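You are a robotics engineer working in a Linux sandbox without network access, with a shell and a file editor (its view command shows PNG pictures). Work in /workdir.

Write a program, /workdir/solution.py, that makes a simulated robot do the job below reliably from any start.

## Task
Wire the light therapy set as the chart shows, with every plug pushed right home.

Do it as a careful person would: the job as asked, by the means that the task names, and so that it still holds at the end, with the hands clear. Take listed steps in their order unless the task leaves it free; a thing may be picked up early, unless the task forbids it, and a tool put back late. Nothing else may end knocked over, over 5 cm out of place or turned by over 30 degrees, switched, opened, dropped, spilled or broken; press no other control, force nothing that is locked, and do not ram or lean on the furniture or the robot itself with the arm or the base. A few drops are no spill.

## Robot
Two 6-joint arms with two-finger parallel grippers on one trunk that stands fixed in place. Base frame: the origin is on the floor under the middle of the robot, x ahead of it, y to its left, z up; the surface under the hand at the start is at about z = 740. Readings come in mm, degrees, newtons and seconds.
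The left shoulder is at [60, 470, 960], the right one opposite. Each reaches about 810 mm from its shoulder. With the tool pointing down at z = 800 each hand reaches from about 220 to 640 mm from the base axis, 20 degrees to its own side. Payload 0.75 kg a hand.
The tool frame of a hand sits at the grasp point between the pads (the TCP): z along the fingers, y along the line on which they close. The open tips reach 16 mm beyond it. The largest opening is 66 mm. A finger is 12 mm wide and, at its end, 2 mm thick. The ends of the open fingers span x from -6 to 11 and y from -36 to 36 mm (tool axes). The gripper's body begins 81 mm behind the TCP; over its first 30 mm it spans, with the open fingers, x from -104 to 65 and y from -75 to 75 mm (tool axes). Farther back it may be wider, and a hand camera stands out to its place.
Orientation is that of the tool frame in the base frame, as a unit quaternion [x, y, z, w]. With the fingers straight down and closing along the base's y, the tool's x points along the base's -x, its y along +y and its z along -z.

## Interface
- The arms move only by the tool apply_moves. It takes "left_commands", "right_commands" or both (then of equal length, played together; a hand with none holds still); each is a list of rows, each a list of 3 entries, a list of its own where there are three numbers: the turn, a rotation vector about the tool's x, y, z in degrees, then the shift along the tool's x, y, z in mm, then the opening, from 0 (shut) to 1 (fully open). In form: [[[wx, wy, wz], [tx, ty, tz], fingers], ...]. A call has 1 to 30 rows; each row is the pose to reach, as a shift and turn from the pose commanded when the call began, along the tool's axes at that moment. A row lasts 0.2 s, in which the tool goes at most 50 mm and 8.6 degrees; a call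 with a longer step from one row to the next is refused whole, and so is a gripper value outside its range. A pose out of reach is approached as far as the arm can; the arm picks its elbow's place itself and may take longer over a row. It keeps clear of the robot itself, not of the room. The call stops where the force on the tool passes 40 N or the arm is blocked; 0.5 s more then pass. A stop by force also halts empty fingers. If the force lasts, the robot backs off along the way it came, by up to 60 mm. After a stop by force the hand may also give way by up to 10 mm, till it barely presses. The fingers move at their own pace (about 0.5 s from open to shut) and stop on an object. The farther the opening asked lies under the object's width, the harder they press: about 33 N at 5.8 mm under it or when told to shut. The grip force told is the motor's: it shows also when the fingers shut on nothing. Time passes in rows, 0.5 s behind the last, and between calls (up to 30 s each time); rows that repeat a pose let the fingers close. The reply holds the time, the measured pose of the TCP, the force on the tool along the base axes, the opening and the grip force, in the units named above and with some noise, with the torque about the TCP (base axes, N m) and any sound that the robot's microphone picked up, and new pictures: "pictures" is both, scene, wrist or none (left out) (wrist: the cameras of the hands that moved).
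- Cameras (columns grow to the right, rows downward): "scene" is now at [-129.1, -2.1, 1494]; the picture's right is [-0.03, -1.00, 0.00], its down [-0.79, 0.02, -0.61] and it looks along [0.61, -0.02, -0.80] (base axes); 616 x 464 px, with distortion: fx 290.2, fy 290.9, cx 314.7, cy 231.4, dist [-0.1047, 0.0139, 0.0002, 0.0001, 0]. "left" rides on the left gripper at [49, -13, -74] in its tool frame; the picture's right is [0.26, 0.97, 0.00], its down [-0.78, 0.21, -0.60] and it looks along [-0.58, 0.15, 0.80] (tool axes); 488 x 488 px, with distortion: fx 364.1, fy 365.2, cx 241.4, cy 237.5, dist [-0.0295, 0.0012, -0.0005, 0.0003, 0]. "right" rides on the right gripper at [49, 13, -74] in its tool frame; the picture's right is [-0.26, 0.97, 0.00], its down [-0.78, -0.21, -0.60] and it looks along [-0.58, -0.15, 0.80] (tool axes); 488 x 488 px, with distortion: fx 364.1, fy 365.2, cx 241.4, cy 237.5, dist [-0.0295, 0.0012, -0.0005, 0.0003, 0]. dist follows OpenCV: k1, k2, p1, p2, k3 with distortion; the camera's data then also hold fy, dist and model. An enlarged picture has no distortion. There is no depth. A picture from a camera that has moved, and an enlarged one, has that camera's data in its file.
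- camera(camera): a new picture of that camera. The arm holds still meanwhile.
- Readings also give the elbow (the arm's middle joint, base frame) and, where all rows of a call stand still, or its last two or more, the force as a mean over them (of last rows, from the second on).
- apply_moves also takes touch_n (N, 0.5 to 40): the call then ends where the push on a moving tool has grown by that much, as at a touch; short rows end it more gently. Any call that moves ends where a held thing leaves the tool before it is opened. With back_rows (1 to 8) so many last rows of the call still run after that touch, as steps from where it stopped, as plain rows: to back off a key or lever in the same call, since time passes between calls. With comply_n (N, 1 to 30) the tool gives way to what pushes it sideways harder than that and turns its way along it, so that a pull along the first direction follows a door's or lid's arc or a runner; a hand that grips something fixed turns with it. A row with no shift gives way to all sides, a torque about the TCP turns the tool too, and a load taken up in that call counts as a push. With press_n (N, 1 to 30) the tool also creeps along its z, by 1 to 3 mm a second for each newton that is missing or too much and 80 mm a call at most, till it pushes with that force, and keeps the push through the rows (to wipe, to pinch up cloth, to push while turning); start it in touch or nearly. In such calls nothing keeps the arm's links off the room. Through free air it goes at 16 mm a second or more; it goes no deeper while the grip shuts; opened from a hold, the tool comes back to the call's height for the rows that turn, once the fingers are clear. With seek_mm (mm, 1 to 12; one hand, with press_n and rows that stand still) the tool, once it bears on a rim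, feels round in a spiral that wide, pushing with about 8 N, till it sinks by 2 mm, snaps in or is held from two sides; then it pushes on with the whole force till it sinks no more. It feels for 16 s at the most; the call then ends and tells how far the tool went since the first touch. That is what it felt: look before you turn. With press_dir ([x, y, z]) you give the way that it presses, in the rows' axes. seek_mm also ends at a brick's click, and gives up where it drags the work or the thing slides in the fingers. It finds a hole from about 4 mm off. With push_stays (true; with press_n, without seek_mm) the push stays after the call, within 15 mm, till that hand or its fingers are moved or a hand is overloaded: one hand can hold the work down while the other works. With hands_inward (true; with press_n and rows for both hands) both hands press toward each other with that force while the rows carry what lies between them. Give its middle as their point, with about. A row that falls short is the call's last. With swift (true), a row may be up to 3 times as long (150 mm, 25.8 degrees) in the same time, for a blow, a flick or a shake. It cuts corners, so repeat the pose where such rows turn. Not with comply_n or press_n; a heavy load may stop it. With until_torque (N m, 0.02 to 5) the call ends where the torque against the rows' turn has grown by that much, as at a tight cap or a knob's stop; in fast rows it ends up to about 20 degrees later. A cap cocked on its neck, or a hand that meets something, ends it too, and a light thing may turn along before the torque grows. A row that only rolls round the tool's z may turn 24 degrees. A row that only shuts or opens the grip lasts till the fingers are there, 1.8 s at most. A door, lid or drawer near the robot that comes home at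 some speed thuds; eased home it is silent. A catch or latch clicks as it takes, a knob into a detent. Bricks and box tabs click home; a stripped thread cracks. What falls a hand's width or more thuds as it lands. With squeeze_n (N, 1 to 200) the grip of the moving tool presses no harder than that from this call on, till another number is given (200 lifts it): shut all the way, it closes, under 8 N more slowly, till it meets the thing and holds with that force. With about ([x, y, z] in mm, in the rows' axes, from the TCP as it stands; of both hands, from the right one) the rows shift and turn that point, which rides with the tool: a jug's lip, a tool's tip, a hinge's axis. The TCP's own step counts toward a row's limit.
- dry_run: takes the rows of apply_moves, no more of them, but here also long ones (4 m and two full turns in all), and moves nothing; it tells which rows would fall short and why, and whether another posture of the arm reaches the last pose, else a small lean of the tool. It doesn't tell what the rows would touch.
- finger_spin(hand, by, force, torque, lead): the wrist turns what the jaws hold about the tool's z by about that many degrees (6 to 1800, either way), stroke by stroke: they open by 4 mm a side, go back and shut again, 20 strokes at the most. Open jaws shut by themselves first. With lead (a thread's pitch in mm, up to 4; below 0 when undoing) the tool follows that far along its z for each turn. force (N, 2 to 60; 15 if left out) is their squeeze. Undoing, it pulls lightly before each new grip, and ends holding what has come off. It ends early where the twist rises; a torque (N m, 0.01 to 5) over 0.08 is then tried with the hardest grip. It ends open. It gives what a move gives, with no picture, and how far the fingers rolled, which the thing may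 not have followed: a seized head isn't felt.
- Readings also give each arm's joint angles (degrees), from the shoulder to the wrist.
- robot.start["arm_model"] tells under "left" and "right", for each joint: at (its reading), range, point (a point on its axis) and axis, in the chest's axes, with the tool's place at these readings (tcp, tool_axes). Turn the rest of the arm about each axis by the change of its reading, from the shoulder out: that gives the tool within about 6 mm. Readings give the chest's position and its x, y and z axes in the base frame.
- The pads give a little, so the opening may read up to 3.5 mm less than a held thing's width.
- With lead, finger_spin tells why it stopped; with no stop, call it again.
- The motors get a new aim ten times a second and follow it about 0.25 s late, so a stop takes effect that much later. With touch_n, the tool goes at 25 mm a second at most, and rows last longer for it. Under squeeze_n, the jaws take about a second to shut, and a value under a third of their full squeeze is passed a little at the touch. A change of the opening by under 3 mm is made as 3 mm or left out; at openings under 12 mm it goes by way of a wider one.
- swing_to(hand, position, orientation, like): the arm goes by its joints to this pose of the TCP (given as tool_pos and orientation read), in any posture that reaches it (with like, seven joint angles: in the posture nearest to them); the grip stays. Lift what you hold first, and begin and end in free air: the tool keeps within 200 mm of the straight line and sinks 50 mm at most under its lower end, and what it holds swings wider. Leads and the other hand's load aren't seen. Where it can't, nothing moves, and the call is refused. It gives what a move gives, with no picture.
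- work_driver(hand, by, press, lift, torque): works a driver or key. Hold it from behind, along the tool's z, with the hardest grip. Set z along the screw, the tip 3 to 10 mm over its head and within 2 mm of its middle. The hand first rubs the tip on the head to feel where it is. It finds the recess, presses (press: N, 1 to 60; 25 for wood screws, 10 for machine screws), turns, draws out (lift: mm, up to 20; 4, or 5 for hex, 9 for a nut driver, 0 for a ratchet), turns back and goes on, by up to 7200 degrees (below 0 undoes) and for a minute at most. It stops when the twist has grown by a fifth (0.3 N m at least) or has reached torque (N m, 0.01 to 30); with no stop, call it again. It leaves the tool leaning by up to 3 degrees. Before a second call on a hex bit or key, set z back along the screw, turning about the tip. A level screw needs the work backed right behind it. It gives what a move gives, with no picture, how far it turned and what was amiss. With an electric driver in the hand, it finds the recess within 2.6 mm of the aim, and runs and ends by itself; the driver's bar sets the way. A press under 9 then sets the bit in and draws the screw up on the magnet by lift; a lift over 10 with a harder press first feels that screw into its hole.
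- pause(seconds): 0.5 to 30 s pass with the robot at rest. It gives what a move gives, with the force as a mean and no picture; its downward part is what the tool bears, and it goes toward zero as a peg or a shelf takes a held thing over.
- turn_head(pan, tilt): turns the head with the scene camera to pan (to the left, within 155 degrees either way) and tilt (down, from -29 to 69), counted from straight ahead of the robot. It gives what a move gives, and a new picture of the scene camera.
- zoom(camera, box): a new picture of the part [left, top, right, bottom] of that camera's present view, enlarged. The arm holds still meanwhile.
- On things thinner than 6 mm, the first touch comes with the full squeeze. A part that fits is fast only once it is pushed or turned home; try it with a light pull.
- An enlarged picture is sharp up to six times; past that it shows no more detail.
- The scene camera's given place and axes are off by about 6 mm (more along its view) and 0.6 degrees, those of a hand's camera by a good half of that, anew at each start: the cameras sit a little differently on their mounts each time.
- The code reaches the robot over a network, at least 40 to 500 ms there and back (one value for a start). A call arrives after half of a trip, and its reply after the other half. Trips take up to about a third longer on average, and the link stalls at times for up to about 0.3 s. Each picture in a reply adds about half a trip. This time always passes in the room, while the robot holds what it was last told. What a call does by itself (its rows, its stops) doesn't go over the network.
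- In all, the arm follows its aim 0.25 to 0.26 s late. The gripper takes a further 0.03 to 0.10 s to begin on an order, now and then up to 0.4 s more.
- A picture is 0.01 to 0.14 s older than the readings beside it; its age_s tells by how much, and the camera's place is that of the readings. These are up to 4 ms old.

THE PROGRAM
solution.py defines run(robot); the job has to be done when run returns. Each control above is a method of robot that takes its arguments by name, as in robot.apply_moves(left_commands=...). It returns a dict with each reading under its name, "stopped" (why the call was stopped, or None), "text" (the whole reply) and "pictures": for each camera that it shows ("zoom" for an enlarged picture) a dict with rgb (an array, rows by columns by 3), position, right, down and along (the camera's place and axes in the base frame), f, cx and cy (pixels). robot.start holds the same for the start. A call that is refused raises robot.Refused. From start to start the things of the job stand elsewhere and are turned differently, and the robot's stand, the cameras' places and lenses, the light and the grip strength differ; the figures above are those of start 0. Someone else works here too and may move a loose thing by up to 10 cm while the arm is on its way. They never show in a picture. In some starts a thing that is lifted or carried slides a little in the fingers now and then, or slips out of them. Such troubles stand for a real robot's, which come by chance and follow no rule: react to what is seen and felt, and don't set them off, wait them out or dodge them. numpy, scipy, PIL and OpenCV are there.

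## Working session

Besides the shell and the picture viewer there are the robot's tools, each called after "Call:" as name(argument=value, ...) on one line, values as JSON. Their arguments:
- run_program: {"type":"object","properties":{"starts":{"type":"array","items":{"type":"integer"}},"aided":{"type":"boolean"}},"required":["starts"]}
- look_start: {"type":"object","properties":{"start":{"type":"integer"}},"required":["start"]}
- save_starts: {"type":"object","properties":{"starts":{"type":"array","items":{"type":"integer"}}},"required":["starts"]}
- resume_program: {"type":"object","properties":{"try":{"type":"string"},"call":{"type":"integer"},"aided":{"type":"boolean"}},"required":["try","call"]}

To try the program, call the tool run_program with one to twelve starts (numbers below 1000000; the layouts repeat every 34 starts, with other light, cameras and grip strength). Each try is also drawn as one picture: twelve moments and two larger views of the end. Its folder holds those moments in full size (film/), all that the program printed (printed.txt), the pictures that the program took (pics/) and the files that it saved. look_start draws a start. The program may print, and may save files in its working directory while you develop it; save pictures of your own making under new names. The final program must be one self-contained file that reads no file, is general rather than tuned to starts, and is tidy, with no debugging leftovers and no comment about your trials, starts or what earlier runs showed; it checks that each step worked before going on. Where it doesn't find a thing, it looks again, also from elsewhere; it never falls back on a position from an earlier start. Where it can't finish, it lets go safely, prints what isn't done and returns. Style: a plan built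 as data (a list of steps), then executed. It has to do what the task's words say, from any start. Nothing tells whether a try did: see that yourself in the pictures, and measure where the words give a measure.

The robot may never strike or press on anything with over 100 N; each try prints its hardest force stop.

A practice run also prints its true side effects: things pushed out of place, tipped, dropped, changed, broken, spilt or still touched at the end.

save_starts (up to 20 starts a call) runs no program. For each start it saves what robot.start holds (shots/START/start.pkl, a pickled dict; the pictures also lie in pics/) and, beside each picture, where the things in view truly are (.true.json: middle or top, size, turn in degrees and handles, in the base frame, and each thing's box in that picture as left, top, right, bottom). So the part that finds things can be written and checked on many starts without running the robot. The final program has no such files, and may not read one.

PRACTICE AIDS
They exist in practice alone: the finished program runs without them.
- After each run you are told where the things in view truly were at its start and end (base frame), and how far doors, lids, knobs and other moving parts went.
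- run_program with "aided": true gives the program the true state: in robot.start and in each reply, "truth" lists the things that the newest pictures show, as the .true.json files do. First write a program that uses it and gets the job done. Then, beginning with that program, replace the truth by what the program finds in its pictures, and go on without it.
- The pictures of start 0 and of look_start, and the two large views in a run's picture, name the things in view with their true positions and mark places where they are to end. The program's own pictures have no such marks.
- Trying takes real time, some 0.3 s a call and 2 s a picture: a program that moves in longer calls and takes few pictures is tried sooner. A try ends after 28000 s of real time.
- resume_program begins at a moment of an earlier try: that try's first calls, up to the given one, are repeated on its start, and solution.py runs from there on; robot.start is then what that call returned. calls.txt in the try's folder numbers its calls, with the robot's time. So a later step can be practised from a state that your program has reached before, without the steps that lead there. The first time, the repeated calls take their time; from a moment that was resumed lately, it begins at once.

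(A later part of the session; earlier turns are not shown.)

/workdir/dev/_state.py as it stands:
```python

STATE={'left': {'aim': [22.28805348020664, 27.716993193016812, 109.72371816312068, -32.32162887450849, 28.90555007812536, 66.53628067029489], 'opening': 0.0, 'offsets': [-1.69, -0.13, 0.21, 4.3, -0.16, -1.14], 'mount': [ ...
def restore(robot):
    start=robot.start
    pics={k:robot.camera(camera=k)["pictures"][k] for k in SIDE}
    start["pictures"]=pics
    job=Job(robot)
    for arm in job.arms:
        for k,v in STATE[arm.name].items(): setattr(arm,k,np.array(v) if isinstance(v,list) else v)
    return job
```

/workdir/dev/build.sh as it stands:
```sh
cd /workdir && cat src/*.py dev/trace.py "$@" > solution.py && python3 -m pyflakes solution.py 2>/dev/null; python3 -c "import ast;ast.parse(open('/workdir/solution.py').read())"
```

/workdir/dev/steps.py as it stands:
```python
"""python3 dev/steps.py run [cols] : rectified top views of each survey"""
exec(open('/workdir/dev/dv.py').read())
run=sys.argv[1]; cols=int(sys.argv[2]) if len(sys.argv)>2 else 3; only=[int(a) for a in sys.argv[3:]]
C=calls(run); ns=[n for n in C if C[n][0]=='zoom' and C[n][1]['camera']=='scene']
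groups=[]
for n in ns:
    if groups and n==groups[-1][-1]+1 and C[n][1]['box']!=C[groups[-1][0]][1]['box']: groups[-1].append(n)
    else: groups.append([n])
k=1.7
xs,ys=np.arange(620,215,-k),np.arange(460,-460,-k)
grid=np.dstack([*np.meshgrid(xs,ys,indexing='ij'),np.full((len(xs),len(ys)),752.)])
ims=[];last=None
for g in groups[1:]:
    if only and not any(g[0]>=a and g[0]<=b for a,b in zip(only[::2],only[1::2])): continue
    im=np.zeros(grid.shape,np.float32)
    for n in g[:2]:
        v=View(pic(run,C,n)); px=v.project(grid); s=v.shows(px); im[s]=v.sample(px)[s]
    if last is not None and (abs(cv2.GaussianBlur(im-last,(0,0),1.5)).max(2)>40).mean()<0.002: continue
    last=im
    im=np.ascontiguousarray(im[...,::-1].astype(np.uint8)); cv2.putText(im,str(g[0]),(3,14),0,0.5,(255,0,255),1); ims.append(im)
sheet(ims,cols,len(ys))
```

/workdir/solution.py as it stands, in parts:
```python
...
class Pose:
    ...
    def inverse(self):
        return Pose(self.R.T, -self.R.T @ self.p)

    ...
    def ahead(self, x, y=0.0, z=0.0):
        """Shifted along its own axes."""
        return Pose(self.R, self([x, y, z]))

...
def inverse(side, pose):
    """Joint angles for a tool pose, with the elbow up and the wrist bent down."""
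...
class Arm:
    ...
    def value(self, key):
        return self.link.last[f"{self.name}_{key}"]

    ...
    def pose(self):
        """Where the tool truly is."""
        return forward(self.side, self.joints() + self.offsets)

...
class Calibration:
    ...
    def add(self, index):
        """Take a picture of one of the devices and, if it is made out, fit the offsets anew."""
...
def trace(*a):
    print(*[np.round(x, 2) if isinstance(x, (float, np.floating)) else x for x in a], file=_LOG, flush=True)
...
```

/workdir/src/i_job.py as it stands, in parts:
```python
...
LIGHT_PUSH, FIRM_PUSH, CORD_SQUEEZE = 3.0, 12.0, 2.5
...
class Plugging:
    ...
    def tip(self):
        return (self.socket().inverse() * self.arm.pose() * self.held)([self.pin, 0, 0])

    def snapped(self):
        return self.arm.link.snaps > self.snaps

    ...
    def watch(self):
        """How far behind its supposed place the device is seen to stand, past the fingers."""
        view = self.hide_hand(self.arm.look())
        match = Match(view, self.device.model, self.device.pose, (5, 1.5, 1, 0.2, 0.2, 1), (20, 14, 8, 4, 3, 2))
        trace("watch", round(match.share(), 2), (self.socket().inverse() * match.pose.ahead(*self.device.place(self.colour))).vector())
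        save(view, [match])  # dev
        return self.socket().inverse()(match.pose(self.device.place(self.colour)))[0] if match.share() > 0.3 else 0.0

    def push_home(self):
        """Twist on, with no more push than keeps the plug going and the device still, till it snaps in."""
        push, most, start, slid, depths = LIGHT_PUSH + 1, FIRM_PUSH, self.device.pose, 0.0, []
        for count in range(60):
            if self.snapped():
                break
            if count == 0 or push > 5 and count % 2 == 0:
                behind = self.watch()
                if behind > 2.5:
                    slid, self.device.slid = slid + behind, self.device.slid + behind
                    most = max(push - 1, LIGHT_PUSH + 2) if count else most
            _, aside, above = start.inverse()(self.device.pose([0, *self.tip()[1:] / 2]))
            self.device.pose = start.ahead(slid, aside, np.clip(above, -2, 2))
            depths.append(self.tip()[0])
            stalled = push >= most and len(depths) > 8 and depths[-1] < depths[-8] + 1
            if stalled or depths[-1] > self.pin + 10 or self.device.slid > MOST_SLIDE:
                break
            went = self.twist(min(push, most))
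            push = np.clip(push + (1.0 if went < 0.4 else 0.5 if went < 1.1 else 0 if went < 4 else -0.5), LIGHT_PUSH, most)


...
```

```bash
            if abs(arm.pose().p[2] - tool.p[2]) < 1.2:
                break

    @staticmethod
    def release(arm):
        arm.follow([arm.pose()], learn=False)
        arm.grip(PICK_OPENING + 5)
        arm.go(arm.pose().ahead(0, 0, -45), 12, learn=False)

    def lay_down(self, arm, held, place, above=0.5):
        tool, self.carried = place * held.inverse(), None
        self.travel(arm, tool.moved([0, 0, 40]), 20)
        arm.go(tool.moved([0, 0, above + 5.5]), 10)
        arm.go(tool.moved([0, 0, above]), learn=False)
        self.release(arm)

    def let_go(self):
        """Open the hands after a setback; a plug that is being carried is first put back."""
        for arm in self.arms:
            if arm.opening == 0 and self.carried and arm.value("width") > 9:
                held, place = self.carried
                with contextlib.suppress(Setback):
                    arm.go((arm.pose() * held).ahead(-25) * held.inverse(), 10, learn=False)
                    self.lay_down(arm, held, place, 4)
            if arm.opening == 0:
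                with contextlib.suppress(Setback):
                    self.release(arm)
        self.carried = None

    def haul(self, colour, plug, socket):
        """Draw a lead into the open by its cord, held so lightly that it slips before it pulls on anything."""
        self.snags.clear()
        if len(self.bench.views) <= 3:
            self.bench.views += [self.bench.masked(view) for view in self.scan()]
        arm, cord, pitch, shift = self.planner.haul(colour, plug, socket)
        trace("haul", arm.name, cord.p, cord.yaw, pitch, shift)
        arm.opening = 50
        self.travel(arm, (cord * cord_grip(pitch)).ahead(0, 0, -65))
        view = self.bench.masked(arm.hide_fingers(arm.look()))
        seen = [(norm(pose.p - cord.p) + 40 * doubt + abs(wrap(pose.yaw + yaw - cord.yaw)) / 2, pose.turned(yaw))
                for doubt, pose in cord_spots(view, colour, cord.p, (35, 35), 1.0) for yaw in (0, 180)]
        miss, cord = min(seen, key=lambda pair: pair[0], default=(math.inf, cord))
        trace("cord", miss, cord.p, cord.yaw)
        tool = cord * cord_grip(pitch)
        if miss > 45 or self.planner.pick_effort(arm, tool) == math.inf:
            raise Setback(f"the {colour} cord can't be taken where it seemed to lie")
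        self.descend(arm, tool)
        arm.grip(0, CORD_SQUEEZE)
        trace("cord width", arm.value("width"))
        arm.go(tool.moved(0.2 * shift + 18 * UP), 6, learn=False)
        arm.go(tool.moved(shift + 30 * UP), 10, learn=False)
        trace("cord width", arm.value("width"))
        self.release(arm)

    def fetch(self, colour, socket, ways, first):
        """A loose plug and the way to take it to a socket. Where there is none, a plug is
        brought to a better place instead, and None is given."""
        plugs = self.find_plugs(colour)
        if colour not in self.handled and not self.snags:
            plugs = sorted(plugs, key=lambda plug: plug.p[0], reverse=first == "far")[:1]
        if any(colour in device.entered for device in self.bench.devices.values()):
            plugs = plugs[:1]
        free = [plug for plug in plugs if sum(norm(plug.p - snag) < 20 for snag in self.snags) < 2]
        if free:
            way, plug = min(((self.planner.best_way(plug, ways), plug) for plug in free), key=lambda pair: pair[0].effort)
            trace("way", way.effort, way.arm.name, way.pitch, way.roll, plug.p, plug.yaw, "least", ways[0].effort)
            if way.effort < ways[0].effort + 6 + 5 * self.ferries:
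                return plug, way
            ferry = self.planner.ferry(colour, free, ways)
            if ferry:
                arm, plug, pitch, place = ferry
                trace("ferry", arm.name, plug.p, plug.yaw, pitch, place.p, place.yaw)
                self.lay_down(arm, self.pick(arm, colour, plug, pitch), place)
                self.ferries += 1
                return None
            if way.effort < math.inf:
                return plug, way
        self.haul(colour, plugs[0] if plugs else None, socket)
        return None

    # -- the steps

    def connect(self, name, colour, first="near"):
        """One round of work on a socket; gives whether its plug is home."""
        device = self.bench.devices[name]
        self.survey()
        device.home.discard(colour)
        ways = self.planner.ways_in(device.socket(colour), colour)
        if not ways:
            raise Setback(f"no hand reaches the {name}'s {colour} socket")
        if colour in device.entered:
            way = ways[0]
            gap = self.inspect([way.arm], device, colour)
            if gap is None:
                device.entered.discard(colour)
                raise Setback(f"the {colour} plug has come out of the {name}")
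            plug = rolled(device.socket(colour), way.roll).ahead(-gap)
            way.arm.opening = 40
            self.travel(way.arm, (plug * plug_grip(way.pitch)).ahead(0, 0, -55))
            work = Plugging(self.planner, way, device, colour, self.grasp(way.arm, colour, plug, way.pitch))
        else:
            found = self.fetch(colour, device.socket(colour), ways, first)
            if not found:
                return False
            plug, way = found
            self.inspect([way.arm], device, colour)
            work = Plugging(self.planner, way, device, colour, self.pick(way.arm, colour, plug, way.pitch))
            self.travel(way.arm, work.tool(-55).moved([0, 0, 35]), 20)
            work.start_pin()
            self.carried, self.ferries = None, 0
        work.push_home()
        self.release(way.arm)
        if work.snapped():
            device.home.add(colour)
        gap = self.inspect([way.arm], device, colour)
        trace("RESULT", name, colour, work.snapped(), gap, tr(self.link, name, device.socket(colour).p, colour))
        if gap is not None and gap < (HOME_GAP if work.snapped() else 0.5):
            device.home.add(colour)
        else:
            device.home.discard(colour)
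        return colour in device.home

    def confirm(self, name, colour):
        """See that a plug is still home, and work on it if it isn't; gives whether it is."""
        device = self.bench.devices[name]
        if colour in device.home:
            try:
                gap = self.inspect(self.arms, device, colour)
            except Setback:
                self.survey()
                gap = self.inspect(self.arms, device, colour)
            if gap is not None and gap < HOME_GAP:
                return True
        return self.connect(name, colour)
EOF
cat > src/j_run.py <<'EOF'


# ---------------------------------------------------------------- the plan

# The chart joins each socket of the controller to the device that takes the lead of its colour. The ends
# are listed in the order of work, with the plug of the coiled lead (near or far) that is taken for the first.
WIRING = [("black", "power pack", "controller", "far"), ("blue", "blue panel", "controller", "near"),
          ("yellow", "controller", "timer", "near"), ("red", "red panel", "controller", "near")]

# A step's action gives whether it is done; it is called till it is, so many rounds at the most.
Step = namedtuple("Step", "aim action arguments rounds vital")


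def make_plan():
    sockets = [(name, colour, first) for colour, *names, first in WIRING for name in names]
    return ([Step("find the devices", Job.survey, (), 3, True)]
            + [Step(f"calibrate the {hand} arm", Job.calibrate, (hand,), 4, True) for hand in SIDE]
            + [Step(f"{colour} plug home in the {name}", Job.connect, (name, colour, first), 10, False)
               for name, colour, first in sockets]
            + [Step(f"{colour} plug home in the {name}", Job.confirm, (name, colour), 8, False)
               for name, colour, _ in sorted(sockets, key=lambda socket: socket[0])]
            + [Step("hands clear", Job.withdraw, (), 3, False)])


def carry_out(job, step):
    for _ in range(step.rounds):
        trace("STEP", step.action.__name__, step.arguments, _N[0], job.link.last.get("clock"))
        dump(job, step)  # dev
        try:
            if step.action(job, *step.arguments):
                return True
        except Setback as setback:
            print(f"{step.aim}: {setback}")
            trace("SETBACK", setback)
            job.let_go()
    return False


def run(robot):
    job, plan = Job(robot), make_plan()
    done = {step.aim: False for step in plan}
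    plan = resume(job, plan)  # dev
    for step in plan:
        done[step.aim] = carry_out(job, step)
        if step.vital and not done[step.aim]:
            done[plan[-1].aim] = carry_out(job, plan[-1])
            break
    undone = [aim for aim, reached in done.items() if not reached]
    print("Not done: " + "; ".join(undone) if undone else "All eight plugs are home.")
EOF
sed -i 's/^import itertools$/import contextlib\nimport itertools/' src/a_geom.py
python3 - <<'EOF'
s=open('/workdir/dev/trace.py').read()
a=s.index('def dump(job)')
s=s[:a]+'''def dump(job, step):
    st = dict(arms=[{k: getattr(a, k) for k in ("offsets", "mount", "bias", "friction", "aim", "aim_known", "opening")} for a in job.arms],
              devices={n: (d.pose and (d.pose.R, d.pose.p), d.entered, d.home) for n, d in job.bench.devices.items()}, handled=job.handled, snaps=job.link.snaps,
              step=(step.action.__name__, step.arguments))
    with open("states.pkl", "ab") as f: pickle.dump((_N[0], st), f)
def resume(job, plan): return plan
'''
open('/workdir/dev/trace.py','w').write(s)
EOF
cat > dev/resume.py <<'EOF'
"""python3 dev/resume.py run call 'python expr for plan' [extra.py]: builds solution.py to go on from a dumped state."""
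import sys,pickle,subprocess,numpy as np
run,N,expr=sys.argv[1],int(sys.argv[2]),sys.argv[3]
with open(f'/workdir/runs/{run}/states.pkl','rb') as f:
    while True:
        n,st=pickle.load(f)
        if n==N: break
def plain(x):
    if isinstance(x,np.ndarray): return x.tolist()
    if isinstance(x,dict): return {k:plain(v) for k,v in x.items()}
    if isinstance(x,(list,tuple)): return [plain(v) for v in x]
    if isinstance(x,np.generic): return x.item()
    return x
open('/workdir/dev/_state.py','w').write(f'''
STATE={plain(st)!r}
_run=run
def run(robot):
    robot.start["pictures"]={{k:robot.camera(camera=k)["pictures"][k] for k in SIDE}}
    if "left_tool_pos" not in robot.start: robot.start.update({{k:v for k,v in robot.pause(seconds=0.5).items() if k!="pictures"}})
    _run(robot)
def resume(job, plan):
    for arm,st in zip(job.arms,STATE["arms"]):
        for k,v in st.items(): setattr(arm,k,np.array(v) if isinstance(v,list) else v)
    for n,(p,e,h) in STATE["devices"].items():
        d=job.bench.devices[n]; d.pose,d.entered,d.home=Pose(*p),e,h
    job.handled=STATE["handled"]
    return {expr}
''')
subprocess.run(['sh','/workdir/dev/build.sh','dev/_state.py',*sys.argv[4:]])
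EOF
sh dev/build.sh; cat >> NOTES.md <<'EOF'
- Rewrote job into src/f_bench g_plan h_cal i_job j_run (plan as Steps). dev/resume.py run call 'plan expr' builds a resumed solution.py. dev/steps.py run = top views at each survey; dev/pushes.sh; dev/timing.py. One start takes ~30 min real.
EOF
```

```text
(no output)
```

```bash
cd /workdir && python3 -m pyflakes --version; python3 dev/resume.py 016_start26 79 '[Step("black pack", Job.connect, ("power pack","black"), 6, False), Step("c", Job.confirm, ("controller","black"),2,False), plan[-1]]' && cat > dev/names.py <<'EOF'
import ast,builtins,sys
src=open(sys.argv[1]).read(); t=ast.parse(src)
defined=set(dir(builtins))
for n in ast.walk(t):
    if isinstance(n,(ast.FunctionDef,ast.ClassDef)): defined.add(n.name)
    elif isinstance(n,ast.arg): defined.add(n.arg)
    elif isinstance(n,ast.Name) and isinstance(n.ctx,ast.Store): defined.add(n.id)
    elif isinstance(n,ast.alias): defined.add((n.asname or n.name).split('.')[0])
    elif isinstance(n,ast.ExceptHandler) and n.name: defined.add(n.name)
used={n.id for n in ast.walk(t) if isinstance(n,ast.Name) and isinstance(n.ctx,ast.Load)}
attrs={n.attr for n in ast.walk(t) if isinstance(n,ast.Attribute) and isinstance(n.ctx,ast.Load)}
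print('undefined',used-defined)
print('unused',{n.name for n in ast.walk(t) if isinstance(n,(ast.FunctionDef,ast.ClassDef)) and not n.name.startswith('__')}-used-attrs,
      {x.id for n in t.body if isinstance(n,ast.Assign) for x in ast.walk(n) if isinstance(x,ast.Name) and isinstance(x.ctx,ast.Store)}-used)
own={n.name for n in ast.walk(t) if isinstance(n,ast.FunctionDef)}|{n.attr for n in ast.walk(t) if isinstance(n,ast.Attribute) and isinstance(n.ctx,ast.Store)}
print('foreign attrs',sorted({n.attr for n in ast.walk(t) if isinstance(n,ast.Attribute) and not(isinstance(n.value,ast.Name) and n.value.id in('np','cv2','math'))}-own))
EOF
python3 dev/names.py solution.py
```

```text
undefined set()
unused set() set()
foreign attrs ['Refused', 'T', '__name__', '_replace', 'action', 'all', 'any', 'append', 'argmax', 'arguments', 'as_matrix', 'as_quat', 'as_rotvec', 'astype', 'cholesky', 'clear', 'copy', 'cost', 'discard', 'from_matrix', 'from_quat', 'get', 'inv', 'items', 'join', 'max', 'mean', 'min', 'pause', 'pitch', 'product', 'ravel', 'reshape', 'round', 'rounds', 'split', 'splitlines', 'start', 'startswith', 'sum', 'suppress', 'svd', 'tolist', 'update', 'values', 'vital', 'x']
python3.13: No module named pyflakes
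```

Call:
resume_program(try="016_start26", call=79, aided=true)

```text
start 26: the program ran to its end; ended at 301 s after 76 calls; force stops 0; side effects: none; picture: runs/017_start26/film.png
truly, at the start (base frame, mm): red lead middle [326.0, 255.0, 752.0]; red plug middle [301.0, 112.0, 756.0], turned -57.0 degrees; red plug middle [343.0, 111.0, 756.0], turned -7.0 degrees; yellow lead middle [316.0, -132.0, 752.0]; yellow plug middle [298.0, 4.0, 756.0], turned -176.0 degrees; yellow plug middle [340.0, 3.0, 756.0], turned -168.0 degrees; black lead middle [410.0, 253.0, 752.0]; black plug middle [386.0, 120.0, 756.0], turned -32.0 degrees; black plug middle [428.0, 119.0, 756.0], turned -94.0 degrees; blue lead middle [400.0, -134.0, 752.0]; blue plug middle [383.0, 10.0, 756.0], turned -7.0 degrees; blue plug middle [424.0, 9.0, 756.0], turned -174.0 degrees; lead board middle [363.0, 61.0, 744.0], turned -92.0 degrees; red light panel middle [568.0, -177.0, 813.0], turned -103.0 degrees; blue light panel middle [599.0, 268.0, 813.0], turned -69.0 degrees; light controller middle [577.0, 43.0, 782.0], turned -87.0 degrees
truly, at the end (base frame, mm): red lead middle [326.0, 255.0, 752.0]; red plug middle [301.0, 112.0, 757.0], turned -83.0 degrees; red plug middle [343.0, 111.0, 757.0], turned -40.0 degrees; yellow lead middle [316.0, -132.0, 752.0]; yellow plug middle [298.0, 4.0, 756.0], turned -176.0 degrees; yellow plug middle [340.0, 3.0, 756.0], turned -164.0 degrees; black lead middle [400.0, 260.0, 760.0]; black plug middle [498.0, 118.0, 770.0], turned 37.0 degrees; black plug middle [529.0, 400.0, 771.0], turned -89.0 degrees; blue lead middle [400.0, -134.0, 752.0]; blue plug middle [383.0, 10.0, 757.0], turned -6.0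 degrees; blue plug middle [424.0, 9.0, 757.0], turned -174.0 degrees; session timer middle [581.0, -317.0, 782.0], turned -101.0 degrees; power pack middle [594.0, 408.0, 771.0], turned -83.0 degrees
Not done: find the devices; calibrate the left arm; calibrate the right arm; black plug home in the power pack; black plug home in the controller; blue plug home in the blue panel; blue plug home in the controller; yellow plug home in the controller; yellow plug home in the timer; red plug home in the red panel; red plug home in the controller
```

```bash
cd /workdir; grep -v "leads" runs/017_start26/trace.txt | sed 's/np.float64//g; s/array//g; s/light cont/C/; s/ plug//g' | cut -c1-150 | grep -v "^survey.* 1 (" | head -90; python3 dev/steps.py 017_start26 >/dev/null 2>&1; ls runs/017_start26/s0*
```

```text
STEP connect ('power pack', 'black') 0 158.7
  candidate black 1.14 [476.61  82.57 756.5 ] -42.13
way inf left 15 -24 [476.61  82.57 756.5 ] -42.13 least 2.01
haul left [426.52 130.53 751.  ] -40.0 0 [-56.61  80.25   0.  ]
cord 6.68 [423.99 136.71 751.  ] -40.0
down -7.91 [-0.22  0.49  0.82] [2.9, -2.8, 8.9]
cord width 3.8
cord width 3.6
STEP connect ('power pack', 'black') 34 221.5
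  candidate black 1.07 [501.61 198.68 756.5 ] -3.03
  candidate black 0.99 [460.45 200.34 756.5 ] 178.2
way 2.0 left 15 -24 [501.61 198.68 756.5 ] -3.03 least 2.0
inspect power pack 0.6 [ 6.23  4.78 -0.63  0.35  0.21 -0.15] [547.56 392.68 739.37]
hover [0.94, 0.74, 0.97, 0.94] [0.89, 0.64, 0.92, 0.89] [506.75 204.62 744.99] [  4.82   6.2  -11.51   0.01   0.16  -4.03]
close 0.92 [506.17 204.44 746.63] [-0.55 -0.25  1.64 -0.01  1.61  0.6 ]
  [s0044]
down -9.45 [ 1.04 -0.47  0.44] [-8.5, 3.5, 4.7]
shut 13.4 [ 2.06 -0.    0.16]
sight 0.51 0.64 [ 0.34  0.3   0.75 -0.    1.24 -0.22]
sight socket [0.41, 0.95, 0.91] [-1.19  1.25  0.95]
  [s0052]
sight 0.47 0.71 [-0.08  0.01  0.13  0.   -0.08  0.04]
sight socket [0.32, 0.86, 0.9] [-0.41 -0.08  0.35]
  [s0055]
#56 at -13 tip [-13.6    0.07   0.2 ] tilt [ 0.27 -0.49] F [-9. -0.  2.] [('black', [504, 397, 772]), ('power pack', [593, 408, 771])]
#57 at -8 tip [-9.11  0.5  -0.94] tilt [ 0.19 -0.26] F [-7. -0.  3.] [('black', [508, 398, 771]), ('power pack', [593, 408, 771])]
#58 at -4 tip [-3.29  0.82  0.3 ] tilt [ 0.3  -0.01] F [-7.  2.  3.] [('black', [514, 399, 772]), ('power pack', [593, 408, 771])]
#59 poke tip [ 1.3  -0.94  0.25] tilt [-0.28 -0.01] F [-7. -0.  2.] [('black', [519, 398, 772]), ('power pack', [593, 408, 771])]
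#60 F=2.0 16 -16 tip [ 4.74  1.55 -0.51] tilt [-0.08  0.29] F [-0.  1. -7.] [('black', [521, 401, 771]), ('power pack', [593, 408, 771])]
watch 0.52 [ 2.68 -1.27 -1.51  0.01  0.05 -0.92]
  [s0061]
#62 F=4.0 16 -16 tip [ 4.41 -0.87 -0.32] tilt [0.31 0.47] F [-4. -1. -6.] [('black', [524, 400, 771]), ('power pack', [593, 408, 771])]
#63 F=4.0 16 -16 tip [ 6.91 -0.1   0.27] tilt [0.14 0.25] F [-4.  2. -4.] [('black', [525, 400, 771]), ('power pack', [593, 408, 771])]
#64 F=4.0 16 -16 tip [ 7.97 -0.47  0.04] tilt [0.02 0.07] F [-9.  0. -3.] [('black', [526, 400, 771]), ('power pack', [594, 408, 771])]
#65 F=4.5 16 -16 tip [ 9.45 -0.41 -0.15] tilt [-0.01 -0.05] F [-6. -0. -5.] [('black', [527, 400, 771]), ('power pack', [594, 408, 771])]
  #66 apply_moves None ['heard: snap']
#66 F=4.5 16 -16 tip [10.59 -0.55 -0.19] tilt [ 0.11 -0.07] F [-8.  0. -4.] [('black', [529, 400, 771]), ('power pack', [594, 408, 771])]
inspect power pack 0.7 [-0.93 -2.37 -1.44 -0.62  0.38 -0.31] [547.86 391.36 738.87]
  gap 0.42 1.0 [-1.17  0.3   0.   -0.    0.05 -0.54]
  [s0071]
RESULT power pack black True 1.17 [('black', [529, 400, 771]), ('power pack', [594, 408, 771])]
STEP confirm ('controller', 'black') 71 292.8
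inspect controller 0.79 [-3.5   4.49 -0.04  0.54  0.24 -0.83] [510.5   32.06 739.96]
  gap 0.43 1.0 [ 1.61  0.36  0.13 -0.    0.13 -0.37]
  [s0073]
STEP withdraw () 73 296.4
runs/017_start26/s0044.jpg
runs/017_start26/s0052.jpg
runs/017_start26/s0055.jpg
runs/017_start26/s0061.jpg
runs/017_start26/s0071.jpg
runs/017_start26/s0073.jpg
```

```bash
cd /workdir && python3 - <<'EOF'
p='src/i_job.py'; s=open(p).read()
s=s.replace('''        push, most, start, slid, depths = LIGHT_PUSH + 1, FIRM_PUSH, self.device.pose, 0.0, []
        for count in range(60):
            if self.snapped():
                break
            if count == 0 or push > 5 and count % 2 == 0:
                behind = self.watch()
                if behind > 2.5:
                    slid, self.device.slid = slid + behind, self.device.slid + behind
                    most = max(push - 1, LIGHT_PUSH + 2) if count else most
            _, aside, above = start.inverse()(self.device.pose([0, *self.tip()[1:] / 2]))
            self.device.pose = start.ahead(slid, aside, np.clip(above, -2, 2))
''','''        push, most, start, behind, depths = LIGHT_PUSH + 1, FIRM_PUSH, self.device.pose, self.watch(), []
        for count in range(60):
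            if self.snapped():
                break
            if push > 5 and count % 2 == 0 and (slid := self.watch()) > 2.5:
                behind, self.device.slid, most = behind + slid, self.device.slid + slid, max(push - 1, LIGHT_PUSH + 2)
            _, aside, above = start.inverse()(self.device.pose([0, *self.tip()[1:] / 2]))
            self.device.pose = start.ahead(behind, aside, np.clip(above, -2, 2))
''')
open(p,'w').write(s)
EOF
sh dev/build.sh; python3 dev/names.py solution.py | head -2
cat > dev/summ.py <<'EOF'
"""python3 dev/summ.py runprefix : one line per try"""
import sys,glob,re
for d in sorted(glob.glob(f'/workdir/runs/{sys.argv[1]}*')):
    out=[]; t=''; ev=[]
    for l in open(d+'/trace.txt'):
        if l.startswith('STEP'): t=l.split()[-1]; n=l.split()[-2]; kind=l.split()[1]
        elif l.startswith('RESULT'):
            m=re.match(r'RESULT (.*) (\w+) (True|False) (\S+)',l); out.append(f"{m[2][:3]}>{m[1][0]}{'' if m[3]=='True' else '!NOSNAP'}({m[4][:4]})")
        elif l.startswith('ferry'): out.append('f')
        elif l.startswith('haul'): out.append('HAUL')
        elif l.startswith('SETBACK'): out.append(f'[{n}:{l[8:].strip()[:60]}]')
        elif l.startswith('  #') and 'heard: snap' not in l: out.append('{'+l.strip()[:110]+'}')
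    try: p=open(d+'/printed.txt').read().strip().split('\n')[-1][:90]
    except: p='?'
    print(d.split('/')[-1],t,n,' '.join(out),'|',p)
EOF
```

```text
undefined set()
unused {'run'} set()
```

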